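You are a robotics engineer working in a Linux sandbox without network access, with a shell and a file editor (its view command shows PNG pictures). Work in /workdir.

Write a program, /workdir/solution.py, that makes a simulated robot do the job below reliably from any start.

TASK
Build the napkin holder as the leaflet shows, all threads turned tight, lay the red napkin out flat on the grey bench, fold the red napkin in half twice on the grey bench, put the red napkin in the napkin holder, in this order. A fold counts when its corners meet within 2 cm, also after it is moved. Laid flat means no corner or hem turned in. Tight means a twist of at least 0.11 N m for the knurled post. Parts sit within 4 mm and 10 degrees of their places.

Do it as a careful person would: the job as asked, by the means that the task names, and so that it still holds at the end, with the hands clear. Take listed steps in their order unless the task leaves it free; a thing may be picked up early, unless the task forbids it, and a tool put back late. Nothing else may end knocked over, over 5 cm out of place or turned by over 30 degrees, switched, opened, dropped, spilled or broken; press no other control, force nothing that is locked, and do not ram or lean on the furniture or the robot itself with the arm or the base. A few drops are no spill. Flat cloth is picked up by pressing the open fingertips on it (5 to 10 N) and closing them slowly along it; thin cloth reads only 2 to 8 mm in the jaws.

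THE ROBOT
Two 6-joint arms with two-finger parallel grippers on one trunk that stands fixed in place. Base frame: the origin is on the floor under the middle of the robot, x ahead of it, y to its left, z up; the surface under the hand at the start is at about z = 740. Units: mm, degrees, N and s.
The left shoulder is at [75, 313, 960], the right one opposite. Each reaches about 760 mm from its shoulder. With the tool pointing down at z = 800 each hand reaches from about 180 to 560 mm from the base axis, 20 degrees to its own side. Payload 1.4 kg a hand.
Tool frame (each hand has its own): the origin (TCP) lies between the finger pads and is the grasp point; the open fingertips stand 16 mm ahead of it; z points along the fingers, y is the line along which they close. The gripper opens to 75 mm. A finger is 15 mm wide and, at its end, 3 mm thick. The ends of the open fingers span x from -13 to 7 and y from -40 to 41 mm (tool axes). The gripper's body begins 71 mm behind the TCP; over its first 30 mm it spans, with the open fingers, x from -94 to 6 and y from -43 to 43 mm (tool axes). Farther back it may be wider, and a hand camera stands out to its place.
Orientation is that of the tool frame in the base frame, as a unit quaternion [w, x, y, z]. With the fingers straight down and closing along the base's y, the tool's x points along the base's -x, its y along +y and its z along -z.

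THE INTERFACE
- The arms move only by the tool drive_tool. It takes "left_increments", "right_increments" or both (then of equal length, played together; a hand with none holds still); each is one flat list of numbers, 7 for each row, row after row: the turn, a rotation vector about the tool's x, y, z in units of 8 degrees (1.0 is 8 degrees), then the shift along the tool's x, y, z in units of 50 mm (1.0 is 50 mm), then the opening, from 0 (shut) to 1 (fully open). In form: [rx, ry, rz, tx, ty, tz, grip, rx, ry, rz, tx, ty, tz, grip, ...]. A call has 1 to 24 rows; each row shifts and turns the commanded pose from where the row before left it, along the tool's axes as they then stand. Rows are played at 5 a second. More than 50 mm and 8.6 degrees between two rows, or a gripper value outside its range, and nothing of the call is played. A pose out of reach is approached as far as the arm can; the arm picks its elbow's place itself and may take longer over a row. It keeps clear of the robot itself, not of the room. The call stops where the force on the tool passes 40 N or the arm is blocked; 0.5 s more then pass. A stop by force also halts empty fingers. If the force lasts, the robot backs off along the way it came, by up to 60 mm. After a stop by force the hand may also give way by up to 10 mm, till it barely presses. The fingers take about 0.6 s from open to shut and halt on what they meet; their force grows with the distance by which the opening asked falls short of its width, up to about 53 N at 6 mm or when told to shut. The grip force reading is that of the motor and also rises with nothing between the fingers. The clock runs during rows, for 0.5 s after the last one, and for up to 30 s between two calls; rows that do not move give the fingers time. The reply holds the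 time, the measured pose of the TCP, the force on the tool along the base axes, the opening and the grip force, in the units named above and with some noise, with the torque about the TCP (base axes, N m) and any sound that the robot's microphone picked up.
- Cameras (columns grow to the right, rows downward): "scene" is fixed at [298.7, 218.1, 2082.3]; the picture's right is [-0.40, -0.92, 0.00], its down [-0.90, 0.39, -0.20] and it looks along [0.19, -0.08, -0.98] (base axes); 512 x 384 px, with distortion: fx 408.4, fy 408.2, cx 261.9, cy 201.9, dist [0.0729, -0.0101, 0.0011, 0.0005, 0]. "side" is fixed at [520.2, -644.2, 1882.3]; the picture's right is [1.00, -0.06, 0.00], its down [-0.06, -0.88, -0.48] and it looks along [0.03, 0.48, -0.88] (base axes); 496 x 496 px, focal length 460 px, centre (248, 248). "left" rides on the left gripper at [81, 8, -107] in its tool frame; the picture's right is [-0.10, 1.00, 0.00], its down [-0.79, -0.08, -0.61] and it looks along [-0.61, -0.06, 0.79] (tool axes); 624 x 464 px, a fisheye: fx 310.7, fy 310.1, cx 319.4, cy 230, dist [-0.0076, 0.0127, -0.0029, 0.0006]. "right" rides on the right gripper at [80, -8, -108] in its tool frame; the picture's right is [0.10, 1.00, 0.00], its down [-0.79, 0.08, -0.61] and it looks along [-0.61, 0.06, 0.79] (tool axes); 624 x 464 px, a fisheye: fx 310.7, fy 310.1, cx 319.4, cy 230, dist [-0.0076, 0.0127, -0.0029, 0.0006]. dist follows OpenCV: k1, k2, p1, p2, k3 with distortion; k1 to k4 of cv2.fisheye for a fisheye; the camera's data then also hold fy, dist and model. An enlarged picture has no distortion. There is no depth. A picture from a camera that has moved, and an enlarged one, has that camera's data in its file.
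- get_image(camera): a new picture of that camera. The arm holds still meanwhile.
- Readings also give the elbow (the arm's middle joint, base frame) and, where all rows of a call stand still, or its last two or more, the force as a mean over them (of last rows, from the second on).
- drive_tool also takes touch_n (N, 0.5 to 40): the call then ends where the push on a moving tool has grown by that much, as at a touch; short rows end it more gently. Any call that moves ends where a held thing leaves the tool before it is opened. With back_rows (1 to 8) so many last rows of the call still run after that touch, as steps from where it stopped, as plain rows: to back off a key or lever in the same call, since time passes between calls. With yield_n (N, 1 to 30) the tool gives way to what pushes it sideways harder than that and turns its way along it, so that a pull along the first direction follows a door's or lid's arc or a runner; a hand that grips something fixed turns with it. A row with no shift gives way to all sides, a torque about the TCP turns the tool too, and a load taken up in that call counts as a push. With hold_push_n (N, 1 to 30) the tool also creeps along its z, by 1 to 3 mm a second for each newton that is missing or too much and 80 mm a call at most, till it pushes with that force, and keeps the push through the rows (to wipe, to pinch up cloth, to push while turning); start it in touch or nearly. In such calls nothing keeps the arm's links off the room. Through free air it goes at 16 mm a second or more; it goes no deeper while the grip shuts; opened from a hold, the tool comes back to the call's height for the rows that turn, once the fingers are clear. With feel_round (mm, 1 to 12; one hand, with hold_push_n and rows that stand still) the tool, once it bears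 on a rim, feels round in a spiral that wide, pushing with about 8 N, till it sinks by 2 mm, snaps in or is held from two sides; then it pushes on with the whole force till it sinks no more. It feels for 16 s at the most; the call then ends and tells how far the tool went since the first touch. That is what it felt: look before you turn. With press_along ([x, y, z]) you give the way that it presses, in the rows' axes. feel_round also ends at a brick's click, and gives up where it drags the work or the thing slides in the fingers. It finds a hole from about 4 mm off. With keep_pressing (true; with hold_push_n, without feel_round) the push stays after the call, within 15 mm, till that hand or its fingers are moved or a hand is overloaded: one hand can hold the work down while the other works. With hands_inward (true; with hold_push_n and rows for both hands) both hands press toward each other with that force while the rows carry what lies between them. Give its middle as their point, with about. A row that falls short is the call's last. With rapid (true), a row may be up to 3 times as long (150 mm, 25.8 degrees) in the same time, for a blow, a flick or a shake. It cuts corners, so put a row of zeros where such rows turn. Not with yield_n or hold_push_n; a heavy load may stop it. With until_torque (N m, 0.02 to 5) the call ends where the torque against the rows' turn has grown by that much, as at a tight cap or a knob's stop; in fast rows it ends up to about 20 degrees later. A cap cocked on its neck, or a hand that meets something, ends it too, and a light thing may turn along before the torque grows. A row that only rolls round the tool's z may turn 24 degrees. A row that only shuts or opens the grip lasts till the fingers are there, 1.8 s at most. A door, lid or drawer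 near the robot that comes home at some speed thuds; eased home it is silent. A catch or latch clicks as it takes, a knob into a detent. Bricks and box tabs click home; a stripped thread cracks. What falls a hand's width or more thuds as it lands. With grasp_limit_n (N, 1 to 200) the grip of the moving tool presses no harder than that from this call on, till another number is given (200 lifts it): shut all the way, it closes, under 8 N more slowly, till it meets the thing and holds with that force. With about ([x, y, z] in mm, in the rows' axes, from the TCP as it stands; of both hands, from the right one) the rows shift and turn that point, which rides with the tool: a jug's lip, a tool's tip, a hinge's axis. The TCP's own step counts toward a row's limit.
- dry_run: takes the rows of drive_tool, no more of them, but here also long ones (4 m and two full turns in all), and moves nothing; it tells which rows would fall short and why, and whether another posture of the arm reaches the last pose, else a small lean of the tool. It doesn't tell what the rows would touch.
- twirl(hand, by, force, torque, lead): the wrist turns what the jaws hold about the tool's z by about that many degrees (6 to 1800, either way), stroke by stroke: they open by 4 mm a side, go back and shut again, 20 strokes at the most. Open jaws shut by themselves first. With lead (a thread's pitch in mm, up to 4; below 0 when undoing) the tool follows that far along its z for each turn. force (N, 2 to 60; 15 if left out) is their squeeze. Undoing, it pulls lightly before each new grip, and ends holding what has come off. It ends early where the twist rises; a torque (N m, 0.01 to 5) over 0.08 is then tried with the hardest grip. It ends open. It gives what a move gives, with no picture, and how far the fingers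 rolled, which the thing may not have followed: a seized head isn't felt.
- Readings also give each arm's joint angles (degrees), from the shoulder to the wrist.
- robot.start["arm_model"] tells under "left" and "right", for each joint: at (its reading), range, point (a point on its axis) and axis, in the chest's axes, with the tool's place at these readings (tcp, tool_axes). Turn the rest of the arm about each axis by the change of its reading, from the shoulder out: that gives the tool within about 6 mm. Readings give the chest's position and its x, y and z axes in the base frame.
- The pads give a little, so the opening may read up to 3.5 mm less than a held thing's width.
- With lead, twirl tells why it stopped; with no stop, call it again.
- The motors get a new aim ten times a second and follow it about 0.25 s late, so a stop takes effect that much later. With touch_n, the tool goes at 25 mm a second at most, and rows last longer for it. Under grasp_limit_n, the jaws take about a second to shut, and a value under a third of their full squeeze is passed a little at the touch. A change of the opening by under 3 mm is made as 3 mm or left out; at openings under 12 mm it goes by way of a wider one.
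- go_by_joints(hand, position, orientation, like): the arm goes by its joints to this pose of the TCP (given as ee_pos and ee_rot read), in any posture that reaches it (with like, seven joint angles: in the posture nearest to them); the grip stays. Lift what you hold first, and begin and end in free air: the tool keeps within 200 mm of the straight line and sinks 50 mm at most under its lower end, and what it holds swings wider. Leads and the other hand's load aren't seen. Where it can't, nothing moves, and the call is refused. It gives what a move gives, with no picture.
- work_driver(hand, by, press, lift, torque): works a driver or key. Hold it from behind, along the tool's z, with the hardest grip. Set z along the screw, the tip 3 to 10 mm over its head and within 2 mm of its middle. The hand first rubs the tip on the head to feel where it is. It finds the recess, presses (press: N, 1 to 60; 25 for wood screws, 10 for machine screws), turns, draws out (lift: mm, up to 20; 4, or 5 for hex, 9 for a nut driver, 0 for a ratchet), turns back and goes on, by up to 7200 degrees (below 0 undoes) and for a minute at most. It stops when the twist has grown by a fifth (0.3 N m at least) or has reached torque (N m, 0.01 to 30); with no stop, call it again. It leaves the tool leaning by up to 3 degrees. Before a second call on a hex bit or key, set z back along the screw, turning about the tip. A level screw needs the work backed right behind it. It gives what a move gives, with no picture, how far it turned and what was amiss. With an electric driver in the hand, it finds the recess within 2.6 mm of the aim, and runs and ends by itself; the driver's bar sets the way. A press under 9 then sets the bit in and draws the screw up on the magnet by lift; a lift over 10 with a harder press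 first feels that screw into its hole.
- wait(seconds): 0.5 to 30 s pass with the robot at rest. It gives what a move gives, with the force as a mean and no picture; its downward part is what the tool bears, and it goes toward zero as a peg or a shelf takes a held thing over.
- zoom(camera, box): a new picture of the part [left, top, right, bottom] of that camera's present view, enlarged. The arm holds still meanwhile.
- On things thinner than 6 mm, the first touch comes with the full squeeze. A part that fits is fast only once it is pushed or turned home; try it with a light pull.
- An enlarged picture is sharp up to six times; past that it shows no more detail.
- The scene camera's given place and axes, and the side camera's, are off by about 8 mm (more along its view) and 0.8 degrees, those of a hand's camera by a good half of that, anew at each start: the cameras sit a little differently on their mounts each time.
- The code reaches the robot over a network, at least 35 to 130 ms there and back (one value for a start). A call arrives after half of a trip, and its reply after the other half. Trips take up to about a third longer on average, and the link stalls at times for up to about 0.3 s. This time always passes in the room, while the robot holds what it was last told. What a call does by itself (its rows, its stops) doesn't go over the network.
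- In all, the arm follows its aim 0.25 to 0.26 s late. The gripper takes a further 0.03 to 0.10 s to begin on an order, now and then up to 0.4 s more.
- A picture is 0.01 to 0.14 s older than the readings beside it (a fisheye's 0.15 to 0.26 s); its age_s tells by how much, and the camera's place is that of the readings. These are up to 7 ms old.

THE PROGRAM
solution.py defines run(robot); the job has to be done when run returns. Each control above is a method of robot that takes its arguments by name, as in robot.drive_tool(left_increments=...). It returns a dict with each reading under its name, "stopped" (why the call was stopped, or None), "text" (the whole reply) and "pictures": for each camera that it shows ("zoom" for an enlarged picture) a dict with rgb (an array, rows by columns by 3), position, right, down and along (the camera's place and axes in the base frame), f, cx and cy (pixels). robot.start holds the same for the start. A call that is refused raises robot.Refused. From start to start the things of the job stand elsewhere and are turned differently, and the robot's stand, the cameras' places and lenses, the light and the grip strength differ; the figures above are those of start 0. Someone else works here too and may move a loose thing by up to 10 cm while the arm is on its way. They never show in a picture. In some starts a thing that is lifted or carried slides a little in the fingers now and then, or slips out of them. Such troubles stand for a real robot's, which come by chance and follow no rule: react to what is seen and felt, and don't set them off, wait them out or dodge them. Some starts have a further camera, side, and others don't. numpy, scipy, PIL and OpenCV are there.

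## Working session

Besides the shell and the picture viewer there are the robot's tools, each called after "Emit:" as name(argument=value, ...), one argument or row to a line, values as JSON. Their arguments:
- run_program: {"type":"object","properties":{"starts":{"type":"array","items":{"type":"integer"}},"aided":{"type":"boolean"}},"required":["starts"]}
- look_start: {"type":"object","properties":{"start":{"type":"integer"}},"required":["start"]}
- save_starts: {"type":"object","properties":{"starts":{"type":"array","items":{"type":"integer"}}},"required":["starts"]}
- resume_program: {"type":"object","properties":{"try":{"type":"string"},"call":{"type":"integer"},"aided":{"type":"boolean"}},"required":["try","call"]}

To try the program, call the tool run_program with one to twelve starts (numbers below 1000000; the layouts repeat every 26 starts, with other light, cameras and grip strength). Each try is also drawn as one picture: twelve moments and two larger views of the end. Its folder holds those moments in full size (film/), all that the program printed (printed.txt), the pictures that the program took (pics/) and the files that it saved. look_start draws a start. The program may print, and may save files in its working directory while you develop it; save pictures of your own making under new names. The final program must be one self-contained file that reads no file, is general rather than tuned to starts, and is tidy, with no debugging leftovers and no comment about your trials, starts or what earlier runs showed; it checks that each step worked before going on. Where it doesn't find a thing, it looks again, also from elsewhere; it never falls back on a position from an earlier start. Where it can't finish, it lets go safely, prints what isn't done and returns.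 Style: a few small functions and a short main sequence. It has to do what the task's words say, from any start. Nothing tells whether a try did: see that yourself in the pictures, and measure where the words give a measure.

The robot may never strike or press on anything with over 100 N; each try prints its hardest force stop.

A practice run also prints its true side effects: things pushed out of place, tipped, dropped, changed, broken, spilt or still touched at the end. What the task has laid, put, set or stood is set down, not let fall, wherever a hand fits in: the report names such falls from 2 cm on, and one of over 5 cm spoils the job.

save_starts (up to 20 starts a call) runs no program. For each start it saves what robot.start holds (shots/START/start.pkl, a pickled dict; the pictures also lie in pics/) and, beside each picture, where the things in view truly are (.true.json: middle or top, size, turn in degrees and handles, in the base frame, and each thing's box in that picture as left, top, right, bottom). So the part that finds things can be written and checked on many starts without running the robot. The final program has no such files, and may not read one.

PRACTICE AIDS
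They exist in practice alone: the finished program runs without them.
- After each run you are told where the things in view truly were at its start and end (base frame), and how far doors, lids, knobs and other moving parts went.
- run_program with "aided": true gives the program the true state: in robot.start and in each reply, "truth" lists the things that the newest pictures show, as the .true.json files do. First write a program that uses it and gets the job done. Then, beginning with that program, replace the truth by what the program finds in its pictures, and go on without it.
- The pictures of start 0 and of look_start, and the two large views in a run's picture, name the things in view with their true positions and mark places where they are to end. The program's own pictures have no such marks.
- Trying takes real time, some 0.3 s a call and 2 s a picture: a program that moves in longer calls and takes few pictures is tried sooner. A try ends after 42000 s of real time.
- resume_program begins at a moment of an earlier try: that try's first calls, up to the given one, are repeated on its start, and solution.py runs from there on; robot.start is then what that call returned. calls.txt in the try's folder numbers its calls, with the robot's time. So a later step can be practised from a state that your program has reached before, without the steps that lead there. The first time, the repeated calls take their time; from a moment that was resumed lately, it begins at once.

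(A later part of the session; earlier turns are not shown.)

```bash
cd /workdir && python3 - <<'E'
p='/workdir/src/b_robot.py'; s=open(p).read()
s=s.replace('''        near.pose = view.pose @ inv(view.given) @ near.given
        near.hand, near.tool, near.width = view.hand, view.tool, view.width
''','''        near.pose, near.hand, near.tool, near.width = view.pose, view.hand, view.tool, view.width
''').replace("def zoom(self, view, camera, points, least=80):","def zoom(self, view, points, least=80):").replace('''        near = View(self.robot.zoom(camera=camera,''','''        camera = view.hand.name if view.hand else "scene"
        near = View(self.robot.zoom(camera=camera,''')
open(p,'w').write(s)
p='/workdir/src/a_geometry.py'; s=open(p).read()
s=s.replace("self.pose = self.given = pose(","self.pose = pose(")
open(p,'w').write(s)
E
cat > src/c_plan.py <<'E'


# ---------------------------------------------------------------- the room, and ways through it

TRUNK = [Block(shift(0, 0, 895), (120, 400, 25)), Block(shift(0, 0, 1000), (0, 0, 600), 45)]


class Room:
    """What is known of the bench and the things on it."""

    def __init__(self, robot):
        self.rig = Rig(robot)
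        self.bench = self.holder = self.board = None
        self.parts, self.heaps = [], []

    def fixtures(self):
        """The trunk and bench, and walls that may stand beside and behind the bench."""
        x, y = BENCH_SIZE / 2
        return TRUNK + [Block(self.bench @ shift(z=-200), (x, y, 200)),
                        Block(self.bench @ shift(y=y + 215), (2000, 200, 2000)),
                        Block(self.bench @ shift(x=x + 200), (200, 2000, 2000))]

    def obstacles(self, hand=None, without=()):
        blocks = self.fixtures() + self.heaps
        if self.holder is not None:
            blocks += [Block(self.holder, (HOLDER_HALF, HOLDER_HALF, HOLDER_TOP)), Block(self.board, (*BOARD_HALF, BOARD_TOP))]
            blocks += [capsule(*carry(self.board, [(x, y, 5), (x, y, 24)]), 8) for x in (-35, 35) for y in (-22, 140)]
        for part in self.parts:
            if part not in without and part.pose is not None and (hand is None or hand.part is not part):
                blocks += part.blocks()
        return blocks

    def clearance(self, hand, tools, width=None, without=(), other=None, load=True):
        """For each tool pose, the least distance from the hand and its load to anything else."""
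        tools = np.asarray(tools).reshape(-1, 4, 4)
        balls = hand_balls(hand.opening if width is None else width)
        if hand.part is not None and load:
            balls = np.r_[balls, place_balls(hand.grasp, hand.part.balls)]
        points = np.einsum("nij,kj->nki", tools[:, :3, :3], balls[:, :3]) + tools[:, None, :3, 3]
        least = np.full(len(tools), 200.0)
        for block in self.obstacles(hand, without):
            near = norm(tools[:, :3, 3] - block.centre) < block.reach + 340
            if near.any():
                least[near] = np.minimum(least[near], (block.distance(points[near]) - balls[:, 3]).min(1))
        partner = self.rig.other(hand)
        if other is not False:
            theirs = arm_balls(partner, partner.aim if other is None else other)
            theirs = theirs[theirs[:, 3] > 9]
            least = np.minimum(least, (norm(points[:, balls[:, 3] > 9, None] - theirs[:, :3])
                                       - balls[balls[:, 3] > 9, 3:] - theirs[:, 3]).min((1, 2)))
        return least


def place_balls(t, balls):
    return np.c_[carry(t, balls[:, :3]), balls[:, 3]]


def arm_balls(hand, tool):
    upper, fore, wrist, _ = arm_frames(hand.side, hand.joints(tool))
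    links = np.r_[np.linspace(at(upper), at(fore), 5), np.linspace(at(fore), at(wrist), 5)]
    return np.r_[place_balls(tool, hand_balls(hand.opening)), np.c_[links, np.full(10, 50.0)]]


def route(room, hand, goal, margin=12.0):
    """A free way through the air to the goal, as poses."""
    start = hand.aim
    ends = room.clearance(hand, [start, goal])
    best, best_gap = None, -np.inf
    for rise_start, rise_goal, by_home in ((0, 0, 0), (50, 50, 0), (0, 90, 0), (90, 0, 0), (110, 110, 0), (60, 60, 1), (0, 0, 1)):
        stops = [moved(start, rise_start * Z), *[rest_pose(hand)] * by_home, moved(goal, rise_goal * Z)]
        if hand.slack(stops).min() < (0.5 if rise_start or rise_goal else -6):
            continue
        path = hand.line(stops[0]) if rise_start else []
        for a, b in zip(stops, stops[1:]):
            path += hand.arc(b, a)
        path += hand.line(goal, start=stops[-1]) if rise_goal else []
        dense = [blend(a, b, share) for a, b in zip([start] + path, path) for share in (0.5, 1.0)]
        gone = np.array([[apart(p, end)[0] for end in (start, goal)] for p in dense])
        wanted = np.minimum(margin, (ends - 2 + 0.15 * gone).min(1))
        gap = (room.clearance(hand, dense) - wanted).min()
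        if gap > best_gap:
            best, best_gap = path, gap
        if gap >= 0:
            break
    if best_gap < -8:
        raise Failed(f"no free way for the {hand.name} hand to {at(goal).round()}")
    return best


def travel(room, hand, goal, opening=None):
    for _ in range(3):
        path = route(room, hand, goal)
        if not hand.follow(path + path[-1:], opening)["stopped"]:
            return
    raise Failed(f"the {hand.name} hand is blocked")


def rest_pose(hand):
    return shift(290, 340 * hand.side, 960) @ DOWN


def rest(room, *hands):
    for hand in hands:
        if apart(hand.aim, rest_pose(hand))[0] > 15:
            travel(room, hand, rest_pose(hand))


def attitudes(tilts=(0, 15, 30, 45), step=15):
    """Tool orientations that lean from straight down by the given angles."""
    leans = [np.eye(4)] * (0 in tilts) + [turn(turn(Z, a)[:3, 0], t) for t in tilts if t for a in range(0, 360, 30)]
    return np.array([lean @ turn(Z, yaw) @ DOWN for lean in leans for yaw in range(0, 360, step)])


ATTITUDES = attitudes((0, 15, 30, 45, 60, 75))


def lookouts(room, hand, point, distances, lowest=850.0, gaze=(-0.3, 0, 1)):
    """Free, reachable tool poses whose camera has the point in the open part of its picture."""
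    tools = np.concatenate([ATTITUDES] * len(distances))
    sight = np.repeat(distances, len(ATTITUDES))[:, None] * unit(gaze) + at(hand.mount)
    tools[:, :3, 3] = point - np.einsum("nij,nj->ni", tools[:, :3, :3], sight)
    tools = tools[(hand.slack(tools) > 6) & (tools[:, 2, 3] > lowest)]
    return tools[room.clearance(hand, tools, JAW_SPAN if hand.part is None else None) > 25] if len(tools) else tools


def gaze_of(hand, tools, point):
    return unit(point - (tools @ hand.mount)[..., :3, 3])


def look_at(room, hand, point, distance, along=-Z, lowest=850.0):
    """Move a hand's camera so that it sees the point along about the given direction."""
    for stretch in (1.0, 1.3, 1.7, 2.3):
        tools = lookouts(room, hand, point, [distance * stretch], lowest)
        if len(tools):
            effort = np.abs(hand.joints(tools) - hand.joints(hand.aim)).sum(1)
            travel(room, hand, tools[np.argmax(gaze_of(hand, tools, point) @ unit(along) - effort / 1500)])
            return hand.picture()
    raise Failed(f"the {hand.name} hand cannot look at {point.round()}")
E
cat > src/d_survey.py <<'E'


# ---------------------------------------------------------------- finding the bench and boards, and calibrating

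WIDE_SEARCH, NEAR_SEARCH, FINE_SEARCH = (50, 35, 25, 18, 12, 8, 5, 3, 2), (16, 11, 8, 5, 3, 2), (6, 4, 3, 2)


class Plan:
    """A picture redrawn as seen from straight above, for one height."""

    def __init__(self, view, z, low, high, cell):
        self.low, self.cell = np.asarray(low, float), cell
        self.points = np.dstack(np.meshgrid(np.arange(low[0], high[0], cell), np.arange(low[1], high[1], cell), [z], indexing="ij"))
        pixels = view.project(self.points)
        self.seen = view.inside(pixels)
        self.rgb = sample(view.rgb, pixels)
        self.logs = np.log(cv2.GaussianBlur(self.rgb.astype(np.float32), (0, 0), 0.8) + 20)

    def cells(self, points):
        return (np.asarray(points)[..., :2] - self.low) / self.cell

    def place(self, cells):
        return self.low + np.asarray(cells) * self.cell


def best_rectangle(plan, score, half, band, yaws):
    """The flat pose of the rectangle that has the highest scores just inside and the lowest just outside."""
    span = int((norm(half) + band) / plan.cell) + 1
    grid = np.dstack(np.mgrid[-span:span + 1, -span:span + 1]) * plan.cell
    best = (-np.inf, None)
    for yaw in yaws:
        over = (np.abs(grid @ turn(Z, yaw)[:2, :2]) - half).max(-1)
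        kernel = np.float32(-np.sign(over) * (np.abs(over) < band))
        match = cv2.filter2D(np.float32(score * plan.seen), -1, kernel, borderType=cv2.BORDER_CONSTANT)
        cell = np.unravel_index(match.argmax(), match.shape)
        if match[cell] > best[0]:
            best = (match[cell], flat_pose(*plan.place(cell), yaw))
    return best[1]


def within(points, centre, half):
    return (np.abs(carry(inv(centre), points)[..., :2]) < half).all(-1)


def find_bench(view):
    plan = Plan(view, BENCH_Z, (-300, -1400), (1400, 1000), 10.0)
    warmth = plan.logs[..., 0] - plan.logs[..., 2]
    score = np.clip(ndimage.median_filter(warmth, 15) - warmth, -0.04, 0.04)
    return best_rectangle(plan, score, BENCH_SIZE / 2, 40, range(-60, 61, 3))


def bench_colours(plan, bench):
    """Redness, yellowness and lightness, relative to the bench's grey."""
    logs = plan.logs - np.median(plan.logs[plan.seen & within(plan.points, bench, BENCH_SIZE / 2)], axis=0)
    return logs[..., 0] - logs[..., 1], logs[..., 1] - logs[..., 2], logs.mean(-1)


def find_boards(room, view):
    """Rough poses of the holder and the parts board, but for turns that leave their outlines alike."""
    plan = Plan(view, BENCH_Z + 8, (-200, -1100), (1000, 900), 5.0)
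    red, yellow, _ = bench_colours(plan, room.bench)
    wood = (yellow > 0.2) & (red > 0.05) & (red < 1.3 * yellow) & within(plan.points, room.bench, BENCH_SIZE / 2)
    holder = best_rectangle(plan, wood, np.full(2, HOLDER_HALF), 40, range(0, 90, 2))
    wood &= ~within(plan.points, holder, HOLDER_HALF + 20)
    return holder, best_rectangle(plan, wood, BOARD_HALF, 40, range(0, 180, 2))


def own_hand(view, camera):
    """The looking hand, as a screen that hides things."""
    return [(camera[:1], gripper(view.width))] if view.hand else []


def oriented(view, guess, turns, mark, look):
    """Of the turns of a board that look alike, the one with its mark where the picture has it."""
    options = [guess @ turn(Z, a) for a in turns]
    scores = [np.sort(sample(tone(view, look), view.project(carry(t, mark))[None])[0])[-len(mark) // 3:].mean() for t in options]
    return options[int(np.argmax(scores))]


SLOT_MARK = box(np.linspace(-30, 30, 7), (SLOT_Y - 3, SLOT_Y, SLOT_Y + 3), (SLOT_TOP - 2,))
STAND_MARK = box(np.linspace(-30, 30, 7), (-132, -128, -124), (25, 35, 45))


def calibrate_mount(hand, views):
    """Find how the camera sits on the hand from the fingers' outlines."""
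    mount = Unknown(hand.mount, 4.0, 0.3)
    if fit([Sight(v, [mount], [], gripper(v.width, "dark")) for v in views], [mount], WIDE_SEARCH[1:]) < 0.5:
        raise Failed(f"the {hand.name} camera does not show the fingers")
    hand.mount = mount.value


class Calibration:
    """Joint offsets of both arms, the scene camera's pose and the boards' places, from sightings of the boards."""

    def __init__(self, room, scene):
        self.room, self.scene, self.sightings = room, scene, []
        self.guesses = (room.holder, room.board, scene.pose)
        self.x = np.zeros(30)
        self.spread = np.r_[[0.7, 0.9, 0.9, 4, 3, 3, 18, 14, 8] * 2, [25, 25, 3] * 2, [6, 6, 9, 0.6, 0.6, 0.6]]

    def add(self, view, name, reaches=WIDE_SEARCH):
        hand, shape = view.hand, {"holder": HOLDER, "board": BOARD}[name]
        camera = Unknown(view.tool if hand else view.pose, 15 if hand else 25, 4 if hand else 1.5)
        chain = [camera, hand.mount] if hand else [camera]
        sight = Sight(view, chain, [getattr(self.room, name)], shape, own_hand(view, chain))
        if fit([sight], [camera], reaches) < 0.55:
            return False
        slop = np.diag(np.square([0.8] * 3 + [0.15] * 3 if hand else [0.3] * 3 + [0.02] * 3))
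        self.sightings.append((hand, hand and hand.motor_joints(hand.read), name, inv(getattr(self.room, name)) @ camera.value,
                               np.linalg.inv(np.linalg.cholesky(camera.covariance + slop))))
        self.solve()
        return True

    def unpack(self, x):
        x = x * self.spread
        arms = {hand: (x[9 * i:9 * i + 6], x[9 * i + 6:9 * i + 9]) for i, hand in enumerate(self.room.rig.hands)}
        boards = {name: self.guesses[i] @ flat_pose(*x[18 + 3 * i:21 + 3 * i], z=0) for i, name in enumerate(("holder", "board"))}
        return arms, boards, self.guesses[2] @ twist(x[24:])

    def errors(self, x):
        arms, boards, scene = self.unpack(x)
        out = [x]
        for hand, joints, name, seen, weight in self.sightings:
            camera = moved(forward(hand.side, joints + arms[hand][0]), arms[hand][1]) if hand else scene
            error = weight @ untwist(inv(boards[name] @ seen) @ camera)
            out.append(error / (1 + error @ error / 25) ** 0.25)
        return np.concatenate(out)

    def solve(self):
        self.x = least_squares(self.errors, self.x, method="lm", xtol=1e-3, ftol=1e-3).x
        arms, boards, self.room.rig.scene_pose = self.unpack(self.x)
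        self.room.holder, self.room.board = boards["holder"], boards["board"]
        for hand, (offsets, base) in arms.items():
            hand.offsets, hand.base = offsets, base


def varied_lookouts(room, hand, point, distances, count):
    """Poses that see the point from above, with joint angles as unlike each other as can be."""
    tools = lookouts(room, hand, point, distances, 880)
    steep = -gaze_of(hand, tools, point)[:, 2] if len(tools) else np.zeros(0)
    tools = tools[steep > min(0.75, steep.max(initial=0) - 0.1)]
    joints, chosen = hand.joints(tools) * [2, 1, 1, 1, 1, 0.5], []
    gaps = np.full(len(tools), np.inf)
    while len(chosen) < min(count, len(tools)):
        chosen.append(int(gaps.argmax()) if chosen else int(norm(joints - joints.mean(0)).argmin()))
        gaps = np.minimum(gaps, norm(joints - joints[chosen[-1]]))
    return tools[sorted(chosen, key=lambda i: joints[i, 5])]


def survey(room):
    """Find the bench, the holder and the parts board, and calibrate arms and cameras on them."""
    rig = room.rig
    room.bench = find_bench(View(rig.robot.start["pictures"]["scene"]))
    for hand in rig.hands:
        travel(room, hand, shift(240, 130 * hand.side, 990) @ turn(Z, -25 * hand.side) @ DOWN, JAW_SPAN)
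    scene = rig.overview()
    room.holder, room.board = find_boards(room, scene)
    room.holder = oriented(rig.zoom(scene, carry(room.holder, HOLDER[0].points)), room.holder, (0, 90, 180, 270), SLOT_MARK, "dark")
    room.board = oriented(rig.zoom(scene, carry(room.board, BOARD[0].points * 1.1)), room.board, (0, 180), STAND_MARK, "teal")
    calibration = Calibration(room, scene)
    for name in ("holder", "board"):
        calibration.add(rig.zoom(scene, carry(getattr(room, name), box((-170, 170), (-170, 170), (0,)))), name, WIDE_SEARCH[2:])
        scene.pose = rig.scene_pose
    rest(room, *rig.hands)
    for hand, own, far in ((rig.right, "holder", "board"), (rig.left, "board", "holder")):
        views = [look_at(room, hand, at(getattr(room, own)), 380, lowest=900)]
        for opening in (40, JAW_SPAN):
            hand.jaws(opening)
            views.append(hand.picture())
        calibrate_mount(hand, views)
        good = 0
        for name, distances, count in ((own, (300, 400), 6), (far, (450, 560), 2)):
            for tool in varied_lookouts(room, hand, at(getattr(room, name)), distances, count):
                travel(room, hand, tool)
                good += calibration.add(hand.picture(), name, WIDE_SEARCH if good < 3 else NEAR_SEARCH)
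        if good < 3:
            raise Failed(f"the {hand.name} camera does not show the boards")
        rest(room, hand)
    return calibration
E
python3 build.py; cd dev; cat > c2.py <<'E'
from util import *
import time
class Rm: pass
for i in range(26):
    v=View(shot(i)['pictures']['scene']); r=Rm(); t0=time.time(); r.bench=find_bench(v); h,b=find_boards(r,v); T=truth(i)
    g=lambda n:[t for t in T if t['name']==n]
    def e(P,t,m): 
        c=t.get('centre',t.get('top')); return (at(P)[:2]-c[:2]).round(), round((heading(P[:,0])-t['yaw']+m/2)%m-m/2)
    print(i,e(r.bench,dict(g('grey bench')[0],yaw=g('grey bench')[0]['yaw']+90),360),e(h,g('napkin holder')[0],90),e(b,g('rail board')[0],180) if g('rail board') else at(b),'%.1f'%(time.time()-t0))
E
python3 c2.py
```

```text
0 (array([-8., 10.]), 0) (array([-2.,  8.]), -1) (array([-6.,  7.]), -2) 0.8
1 (array([-8.,  0.]), 0) (array([-15.,   9.]), -1) (array([3., 4.]), 0) 0.8
2 (array([-8., 10.]), 0) (array([-1., 11.]), 0) (array([-13.,  11.]), 3) 0.8
3 (array([2., 0.]), 0) (array([-3., -7.]), -4) (array([-5., -1.]), -1) 0.9
4 (array([12., 10.]), 0) (array([12., 11.]), -1) (array([13., 15.]), 0) 0.8
5 (array([-8.,  0.]), 0) (array([1., 1.]), -1) (array([ 2., -3.]), -1) 0.8
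6 (array([ 22., -10.]), 0) (array([12.,  0.]), -5) (array([  4., -17.]), 0) 0.8
7 (array([-48., -30.]), 0) (array([  7., -13.]), 0) (array([ -2., -27.]), -5) 0.9
8 (array([-18.,   0.]), 0) (array([-18.,   2.]), -1) (array([-25.,  -6.]), 0) 0.9
9 (array([-98., -10.]), -3) (array([12., -3.]), 1) (array([12., -1.]), 2) 0.9
10 (array([-18., -20.]), 0) (array([ -5., -13.]), 0) (array([  2., -17.]), 3) 0.8
11 (array([-18.,  10.]), 0) (array([-18.,   3.]), 0) (array([-12.,   9.]), -2) 0.8
12 (array([-18.,  20.]), 0) (array([-10.,  17.]), 0) (array([-15.,  11.]), 0) 0.8
13 (array([ 2., 10.]), 0) (array([ 5., 12.]), 0) (array([2., 7.]), -1) 0.8
14 (array([-18.,  20.]), 0) (array([-17.,  23.]), 0) (array([-22.,  24.]), -2) 0.8
15 (array([-28.,  10.]), 0) (array([-22.,  -1.]), 2) (array([-31.,   8.]), -1) 0.9
16 (array([-18.,   0.]), 0) (array([-13.,  -8.]), -1) (array([-10.,  -2.]), 0) 0.8
17 (array([ 2., 30.]), 0) (array([ 9., 15.]), 1) (array([12., 19.]), -2) 0.9
18 (array([ 0., -2.]), 0) (array([ 7., -8.]), -1) [ 605. -105.  740.] 0.9
19 (array([-158., -260.]), -15) (array([ 1., 20.]), -2) (array([ 371., -754.]), 56) 0.8
20 (array([-78.,   0.]), 0) (array([24.,  6.]), 0) (array([23.,  6.]), 0) 0.8
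21 (array([-28.,  10.]), -3) (array([23.,  0.]), -1) (array([ 493., -760.]), 68) 0.8
22 (array([-18., -10.]), 0) (array([-8., -9.]), 1) (array([-20., -19.]), 3) 0.8
23 (array([  2., -10.]), 0) (array([-9., -2.]), 0) (array([ -2., -11.]), -2) 0.8
24 (array([ -8., -10.]), 0) (array([ -1., -18.]), 1) (array([ -3., -13.]), 3) 0.8
25 (array([ 2., 10.]), 0) (array([8., 0.]), 0) (array([11.,  2.]), -1) 0.8
```

```bash
cd /workdir && ls -la . src dev tests && wc -l src/*.py
```

```text
.:
total 84
drwxr-xr-x  9 agent agent  4096 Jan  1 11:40 .
drwxr-xr-x 22 root  root   4096 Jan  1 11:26 ..
-rw-r--r--  1 agent agent   421 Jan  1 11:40 build.py
drwxr-xr-x  2 agent agent  4096 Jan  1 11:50 dev
drwxr-xr-x  2 agent agent  4096 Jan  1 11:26 pics
drwxr-xr-x  9 agent agent  4096 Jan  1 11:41 runs
drwxr-xr-x 28 agent agent  4096 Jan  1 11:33 shots
-rw-r--r--  1 agent agent 40788 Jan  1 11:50 solution.py
drwxr-xr-x  2 agent agent  4096 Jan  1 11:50 src
drwxr-xr-x  3 agent agent  4096 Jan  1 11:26 start0
drwxr-xr-x  2 agent agent  4096 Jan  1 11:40 tests

dev:
total 5876
drwxr-xr-x 2 agent agent    4096 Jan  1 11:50 .
drwxr-xr-x 9 agent agent    4096 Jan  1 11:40 ..
-rw-r--r-- 1 agent agent 1664545 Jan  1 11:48 a.png
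-rw-r--r-- 1 agent agent 4228727 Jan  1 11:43 b.png
-rw-r--r-- 1 agent agent     569 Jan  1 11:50 c2.py
-rw-r--r-- 1 agent agent     795 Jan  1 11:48 coarse.py
-rw-r--r-- 1 agent agent     979 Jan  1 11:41 devtail.py
-rw-r--r-- 1 agent agent     560 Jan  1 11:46 f2.py
-rw-r--r-- 1 agent agent    1589 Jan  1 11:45 fingers.py
-rw-r--r-- 1 agent agent     775 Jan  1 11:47 h2.py
-rw-r--r-- 1 agent agent    1306 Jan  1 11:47 h3.py
-rw-r--r-- 1 agent agent    1446 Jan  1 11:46 holder.py
-rw-r--r-- 1 agent agent     761 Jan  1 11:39 kin0.py
-rw-r--r-- 1 agent agent    1965 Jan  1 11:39 kin1.py
-rw-r--r-- 1 agent agent   40788 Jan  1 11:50 lib.py
-rw-r--r-- 1 agent agent     816 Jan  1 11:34 mont.py
-rw-r--r-- 1 agent agent   14686 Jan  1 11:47 poses.pkl
-rw-r--r-- 1 agent agent    3115 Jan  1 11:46 util.py
-rw-r--r-- 1 agent agent     174 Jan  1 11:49 zoomcheck.py

src:
total 56
drwxr-xr-x 2 agent agent 4096 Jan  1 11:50 .
drwxr-xr-x 9 agent agent 4096 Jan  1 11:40 ..
-rw-r--r-- 1 agent agent 7426 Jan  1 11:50 a_geometry.py
-rw-r--r-- 1 agent agent 7796 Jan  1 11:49 a_vision.py
-rw-r--r-- 1 agent agent 2964 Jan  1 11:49 a_zshapes.py
-rw-r--r-- 1 agent agent 7219 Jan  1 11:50 b_robot.py
-rw-r--r-- 1 agent agent 6401 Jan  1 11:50 c_plan.py
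-rw-r--r-- 1 agent agent 8982 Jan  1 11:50 d_survey.py

tests:
total 12
drwxr-xr-x 2 agent agent 4096 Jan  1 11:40 .
drwxr-xr-x 9 agent agent 4096 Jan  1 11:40 ..
-rw-r--r-- 1 agent agent 1492 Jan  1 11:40 calib.py
  215 src/a_geometry.py
  160 src/a_vision.py
   59 src/a_zshapes.py
  173 src/b_robot.py
  138 src/c_plan.py
  179 src/d_survey.py
  924 total
```

```bash
cd /workdir && cat src/a_geometry.py src/a_vision.py
```

```text
"""Build the napkin holder, spread the red napkin, fold it twice and lay it in the holder."""
import itertools

import cv2
import numpy as np
from scipy import ndimage
from scipy.optimize import least_squares
from scipy.spatial.transform import Rotation

# ---------------------------------------------------------------- geometry
# Poses are 4 x 4 matrices in the base frame; lengths are in mm, angles in degrees.

BENCH_Z = 740.0
X, Y, Z = np.eye(3)
DOWN = np.diag([-1.0, 1.0, -1.0, 1.0])


class Failed(Exception):
    """A step did not work."""


def unit(v):
    v = np.asarray(v, float)
    return v / np.maximum(np.linalg.norm(v, axis=-1, keepdims=True), 1e-9)


def norm(v):
    return np.linalg.norm(v, axis=-1)


def wrap(degrees):
    return (degrees + 180.0) % 360.0 - 180.0


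def heading(v):
    return float(np.degrees(np.arctan2(v[1], v[0])))


def pose(position=(0, 0, 0), rotation=None):
    out = np.eye(4)
    out[:3, 3] = position
    if rotation is not None:
        out[:3, :3] = rotation[:3, :3]
    return out


def shift(x=0.0, y=0.0, z=0.0):
    return pose((x, y, z))


def turn(axis, degrees):
    return pose(rotation=cv2.Rodrigues(np.radians(degrees) * unit(axis))[0])


def twist(v):
    """The pose for a shift (first three) and a rotation vector (last three)."""
    return pose(v[:3], cv2.Rodrigues(np.radians(np.asarray(v[3:6], float)))[0])


def untwist(t):
    return np.r_[t[:3, 3], Rotation.from_matrix(t[:3, :3]).as_rotvec(degrees=True)]


def inv(t):
    return pose(-t[:3, :3].T @ t[:3, 3], t[:3, :3].T)


def carry(t, points):
    return np.asarray(points, float) @ t[:3, :3].T + t[:3, 3]


def at(t):
    return t[:3, 3].copy()


def moved(t, by):
    return pose(at(t) + by, t)


def blend(a, b, share):
    step = untwist(inv(a) @ b)
    return a @ twist(step * share)


def apart(a, b):
    """Distance and angle between two poses."""
    step = untwist(inv(a) @ b)
    return norm(step[:3]), norm(step[3:])


def flat_pose(x, y, yaw, z=BENCH_Z):
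    return shift(x, y, z) @ turn(Z, yaw)


def frame(position, z_axis, y_hint):
    z_axis = unit(z_axis)
    x_axis = unit(np.cross(y_hint, z_axis))
    return pose(position, np.c_[x_axis, np.cross(z_axis, x_axis), z_axis])


# ---------------------------------------------------------------- arm kinematics
# Joint angles are those of the right arm; the left arm is its mirror image.

JOINT_LOW = np.array([-148.0, -88, 2, -88, 2, -118])
JOINT_HIGH = np.array([173.0, 118, 175, 88, 178, 118])
UPPER_ARM, FOREARM, FOREARM_CRANK = 264.0, 252.24, 13.76
WRIST_DROP, WRIST_IN_TOOL = 74.0, np.array([-44.0, 0.0, -166.3])


def shoulder(side):
    return np.array([60.0, 300.0 * side, 960.0])


def arm_frames(side, q):
    """Poses of the shoulder, elbow, wrist and tool; side is 1 for left and -1 for right."""
    upper = pose(shoulder(side)) @ turn(Z, -side * q[0]) @ shift(20) @ turn(Y, q[1])
    fore = upper @ shift(z=UPPER_ARM) @ turn(Y, q[2] - 90)
    wrist = fore @ shift(245, 0, 60) @ turn(Y, q[3] - 90)
    hand = wrist @ shift(z=-WRIST_DROP) @ turn(X, side * (q[4] - 90)) @ turn(Z, side * q[5])
    return upper, fore, wrist, hand @ DOWN @ pose(-WRIST_IN_TOOL)


def forward(side, q):
    return arm_frames(side, q)[-1]


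def inverse(side, tools):
    """Joint angles for one or many tool poses; NaN where out of reach."""
    rot = tools[..., :3, :3]
    w = tools[..., :3, 3] + rot @ WRIST_IN_TOOL - shoulder(side)
    swing = np.arctan2(w[..., 1], w[..., 0])
    c, s = np.cos(swing)[..., None], np.sin(swing)[..., None]
    rot = rot @ DOWN[:3, :3]
    row0, row1 = c * rot[..., 0, :] + s * rot[..., 1, :], c * rot[..., 1, :] - s * rot[..., 0, :]
    pitch = np.arctan2(row0[..., 2], rot[..., 2, 2])
    lean = np.arcsin(np.clip(-row1[..., 2], -1, 1))
    roll = np.arctan2(row1[..., 0], row1[..., 1])
    r = np.hypot(w[..., 0], w[..., 1]) - 20 + WRIST_DROP * np.sin(pitch)
    z = w[..., 2] + WRIST_DROP * np.cos(pitch)
    d2 = r * r + z * z
    with np.errstate(invalid="ignore"):
        elbow = np.arccos((d2 - UPPER_ARM ** 2 - FOREARM ** 2) / (2 * UPPER_ARM * FOREARM))
    lift = np.arctan2(r, z) - np.arctan2(FOREARM * np.sin(elbow), UPPER_ARM + FOREARM * np.cos(elbow))
    q = np.degrees(np.stack([-side * swing, lift, elbow, pitch - lift - elbow, side * lean, side * roll], -1))
    return q + [0, 0, FOREARM_CRANK, 180 - FOREARM_CRANK, 90, 0]


def joint_slack(q):
    """Degrees left to the nearest joint stop or the stretched elbow; negative where out of reach."""
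    room = np.minimum(q - JOINT_LOW, JOINT_HIGH - q)
    room[..., 2] = np.minimum(room[..., 2], (q[..., 2] - FOREARM_CRANK - 8) / 2)
    return np.nan_to_num(room.min(-1), nan=-99.0)


# ---------------------------------------------------------------- pictures

class View:
    """A picture with its camera; the camera's axes are right, down and along."""

    def __init__(self, data):
        self.rgb = np.ascontiguousarray(data["rgb"])
        axes = np.c_[data["right"], data["down"], data["along"]]
        self.pose = pose(data["position"], Rotation.from_matrix(axes).as_matrix())
        self.focal = np.array([data["f"], data.get("fy", data["f"])])
        self.centre = np.array([data["cx"], data["cy"]]) - 0.5
        self.dist = np.asarray(data.get("dist", np.zeros(5)), float)
        self.fisheye = data.get("model") == "fisheye"
        self.size = np.array(self.rgb.shape[1::-1])
        self.tones = {}
        self.hand = self.tool = self.width = None

    def project(self, points):
        return self.pixels(carry(inv(self.pose), points))

    def pixels(self, p):
        """Pixels of points given in the camera's own frame."""
        k = self.dist
        if self.fisheye:
            r = np.maximum(norm(p[..., :2]), 1e-9)
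            a = np.arctan2(r, p[..., 2])
            flat = p[..., :2] * (a * np.polyval([k[3], k[2], k[1], k[0], 1], a * a) / r)[..., None]
        else:
            flat = np.clip(p[..., :2] / np.maximum(p[..., 2:], 1e-3), -2, 2)
            x, y = flat[..., 0], flat[..., 1]
            r2 = x * x + y * y
            skew = np.stack([2 * k[2] * x * y + k[3] * (r2 + 2 * x * x), k[2] * (r2 + 2 * y * y) + 2 * k[3] * x * y], -1)
            flat = flat * np.polyval([k[4], k[1], k[0], 1], r2)[..., None] + skew
        return flat * self.focal + self.centre

    def rays(self, pixels):
        pixels = np.asarray(pixels, float)
        flat = (pixels - self.centre) / self.focal
        k = self.dist
        if self.fisheye:
            r = np.maximum(norm(flat), 1e-9)
            a = r
            for _ in range(5):
                a = r / np.polyval([k[3], k[2], k[1], k[0], 1], a * a)
            local = np.concatenate([flat * (np.sin(a) / r)[..., None], np.cos(a)[..., None]], -1)
        else:
            flat = cv2.undistortPoints(flat.reshape(-1, 1, 2), np.eye(3), k).reshape(flat.shape)
            local = unit(np.concatenate([flat, np.ones_like(flat[..., :1])], -1))
        return local @ self.pose[:3, :3].T

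    def on_level(self, pixels, z):
        rays = self.rays(pixels)
        return at(self.pose) + rays * ((z - self.pose[2, 3]) / rays[..., 2:])

    def inside(self, pixels, margin=2):
        return np.all((pixels >= margin) & (pixels <= self.size - 1 - margin), -1)


def sample(image, pixels):
    """Picture values at fractional pixels, given as rows by columns by 2."""
    return cv2.remap(image, np.asarray(pixels, np.float32), None, cv2.INTER_LINEAR)


# ---------------------------------------------------------------- fitting shapes to pictures

class Solid:
    """A convex piece of a thing. `look` names the colour that sets it off; with None it only hides."""

    def __init__(self, points, look=None, hides=True):
        self.points, self.look, self.hides = np.asarray(points, float), look, hides

    def placed(self, t, look=None):
        return Solid(carry(t, self.points), look, self.hides)

    def outline(self):
        """Ends of the silhouette's edges as seen from the origin, and their outward normals."""
        rays = unit(self.points)
        axis = unit(rays.mean(0))
        for _ in range(30):
            if (rays @ axis).min() > 0.08:
                break
            axis = unit(axis + 0.1 * rays[(rays @ axis).argmin()])
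        flat = rays @ frame((0, 0, 0), axis, np.eye(3)[np.abs(axis).argmin()])[:3, :3]
        order = cv2.convexHull(np.float32(1000 * flat[:, :2] / flat[:, 2:]), returnPoints=False)[:, 0]
        start, end = self.points[order], self.points[np.roll(order, -1)]
        return start, end, unit(np.cross(end, start))


def box(x, y, z):
    return np.array(list(itertools.product(x, y, z)), float)


def rod(a, b, radius, sides=20):
    a, b = np.asarray(a, float), np.asarray(b, float)
    axes = frame(a, b - a, np.eye(3)[np.abs(b - a).argmin()])[:3, :2]
    angles = np.linspace(0, 2 * np.pi, sides, endpoint=False)
    ring = radius * 1.008 * np.c_[np.cos(angles), np.sin(angles)] @ axes.T
    return np.r_[a + ring, b + ring]


def tone(view, look):
    """A picture that is high where the given look is."""
    if look not in view.tones:
        r, g, b = np.log(cv2.GaussianBlur(view.rgb.astype(np.float32), (0, 0), 0.7) + 20).transpose(2, 0, 1)
        view.tones[look] = {"wood": r - b, "metal": b - r, "dark": -(r + g + b) / 4, "light": (r + g + b) / 4,
                            "teal": (g + b) / 2 - r, "red": r - g}[look]
    return view.tones[look]


class Unknown:
    """A pose to be estimated: a guess and its uncertainty along and about its own axes."""

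    def __init__(self, guess, mm, degrees):
        self.guess = guess
        self.spread = np.maximum(np.r_[np.broadcast_to(mm, 3), np.broadcast_to(degrees, 3)], 1e-3)
        self.step = np.zeros(6)

    @property
    def value(self):
        return self.guess @ twist(self.step * self.spread)


def resolve(chain):
    out = np.eye(4)
    for link in chain:
        out = out @ (link.value if isinstance(link, Unknown) else link)
    return out


class Sight:
    """A shape in a picture. The camera's pose and the shape's are products of poses and Unknowns."""

    def __init__(self, view, camera, body, solids, screens=()):
        self.view, self.camera, self.body, self.solids, self.screens = view, camera, body, solids, screens

    def relation(self):
        return inv(resolve(self.camera)) @ resolve(self.body)

    def contour(self, spacing):
        """Points of the unhidden silhouette in the camera's frame, with tangents, normals and looks."""
        to_camera = inv(resolve(self.camera))
        solids = [s.placed(to_camera @ resolve(self.body), s.look) for s in self.solids]
        solids += [s.placed(to_camera @ resolve(chain)) for chain, shape in self.screens for s in shape]
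        solids = [s for s in solids if s.points[:, 2].max() > 5]
        outlines = [s.outline() for s in solids]
        found = [np.zeros((0, 11))]
        for index, (solid, (start, end, normal)) in enumerate(zip(solids, outlines)):
            if solid.look:
                ends = np.cumsum(norm(unit(end) - unit(start))) * self.view.focal[0]
                marks = np.arange(0.5 * spacing, ends[-1], max(spacing, ends[-1] / 400))
                place = np.interp(marks, np.r_[0, ends], np.arange(len(ends) + 1))
                k = place.astype(int)
                points = start[k] + (end[k] - start[k]) * (place - k)[:, None]
                found.append(np.c_[points, unit(end[k] - start[k]), normal[k], np.full((len(k), 2), [index, LOOKS.index(solid.look)])])
        found = np.concatenate(found)
        keep = self.view.inside(self.view.pixels(found[:, :3]), 4)
        for index, (solid, (_, _, normal)) in enumerate(zip(solids, outlines)):
            if solid.hides:
                gap = (unit(found[:, :3]) @ normal.T).max(1)
                keep &= (found[:, 9] == index) | (gap > (1.5 if solid.look else 3.0) / self.view.focal[0])
        found = found[keep]
        return found[:, :3], found[:, 3:6], found[:, 6:9], found[:, 10].astype(int)

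    def search(self, reach):
        """Look for each silhouette point's edge within `reach` pixels of where it is expected."""
        points, tangents, normals, looks = self.contour(4.0)
        self.expected = len(points)
        steps = np.arange(-np.ceil(reach) - 2, np.ceil(reach) + 2.5)
        rays = unit(points)[:, None] + normals[:, None] * steps[:, None] / self.view.focal[0]
        pixels = self.view.pixels(rays)
        profile = np.zeros(rays.shape[:2])
        for look in set(looks):
            profile[looks == look] = sample(tone(self.view, LOOKS[look]), pixels[looks == look])
        drop = (profile[:, :-2] - profile[:, 2:]) * self.view.inside(pixels[:, 1:-1])
        peak = (drop[:, 1:-1] >= drop[:, :-2]) & (drop[:, 1:-1] > drop[:, 2:]) & (drop[:, 1:-1] > 0.05)
        score = peak * np.sqrt(np.clip(drop[:, 1:-1], 0, 0.4)) * (1 - 0.5 * (steps[2:-2] / (reach + 1)) ** 2)
        good = np.flatnonzero(score.max(1, initial=0) > 0)
        k = score[good].argmax(1) + 1
        a, b, c = (drop[good, k + i] for i in (-1, 0, 1))
        offset = steps[k + 1] + 0.5 * (a - c) / (a - 2 * b + c - 1e-9)
        self.rays = unit(unit(points[good]) + normals[good] * offset[:, None] / self.view.focal[0])
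        back = inv(self.relation())
        self.points, self.tangents = carry(back, points[good]), tangents[good] @ back[:3, :3].T
        self.pixel_size = norm(points[good]) / self.view.focal[0]
        self.noise = np.hypot(0.5, 0.25 / self.pixel_size)

    def misses(self):
        """Distances in pixels from the found edges to the shape's outline."""
        t = self.relation()
        normals = unit(np.cross(self.tangents @ t[:3, :3].T, carry(t, self.points)))
        return (normals * self.rays).sum(1) * self.view.focal[0]

    def matched(self):
        return int((np.abs(self.misses()) < 2.5 * self.noise).sum())


LOOKS = ("wood", "metal", "dark", "light", "teal", "red")


def fit(sights, unknowns, reaches):
    """Move the Unknowns till the outlines lie on the pictures' edges; returns the share that do."""
    for reach in reaches:
        for sight in sights:
            sight.search(reach)
        noise = np.concatenate([s.noise for s in sights])
        for _ in range(3):
            misses = np.concatenate([s.misses() for s in sights])
            slopes = []
            for unknown, axis in itertools.product(unknowns, range(6)):
                unknown.step[axis] += 0.01
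                slopes.append((np.concatenate([s.misses() for s in sights]) - misses) / 0.01)
                unknown.step[axis] -= 0.01
            scale = np.hypot(1.5 * noise, 0.3 * reach)
            weight = 1 / (1 + (misses / scale) ** 2) ** 2 / (2 * scale) ** 2
            slopes, steps = np.array(slopes), np.concatenate([u.step for u in unknowns])
            spread = np.linalg.inv((slopes * weight) @ slopes.T + np.eye(len(steps)))
            steps -= spread @ ((slopes * weight) @ misses + steps)
            for i, unknown in enumerate(unknowns):
                own = slice(6 * i, 6 * i + 6)
                unknown.step, unknown.covariance = steps[own], spread[own, own] * np.outer(unknown.spread, unknown.spread)
    return sum(s.matched() for s in sights) / max(20, sum(s.expected for s in sights))
```

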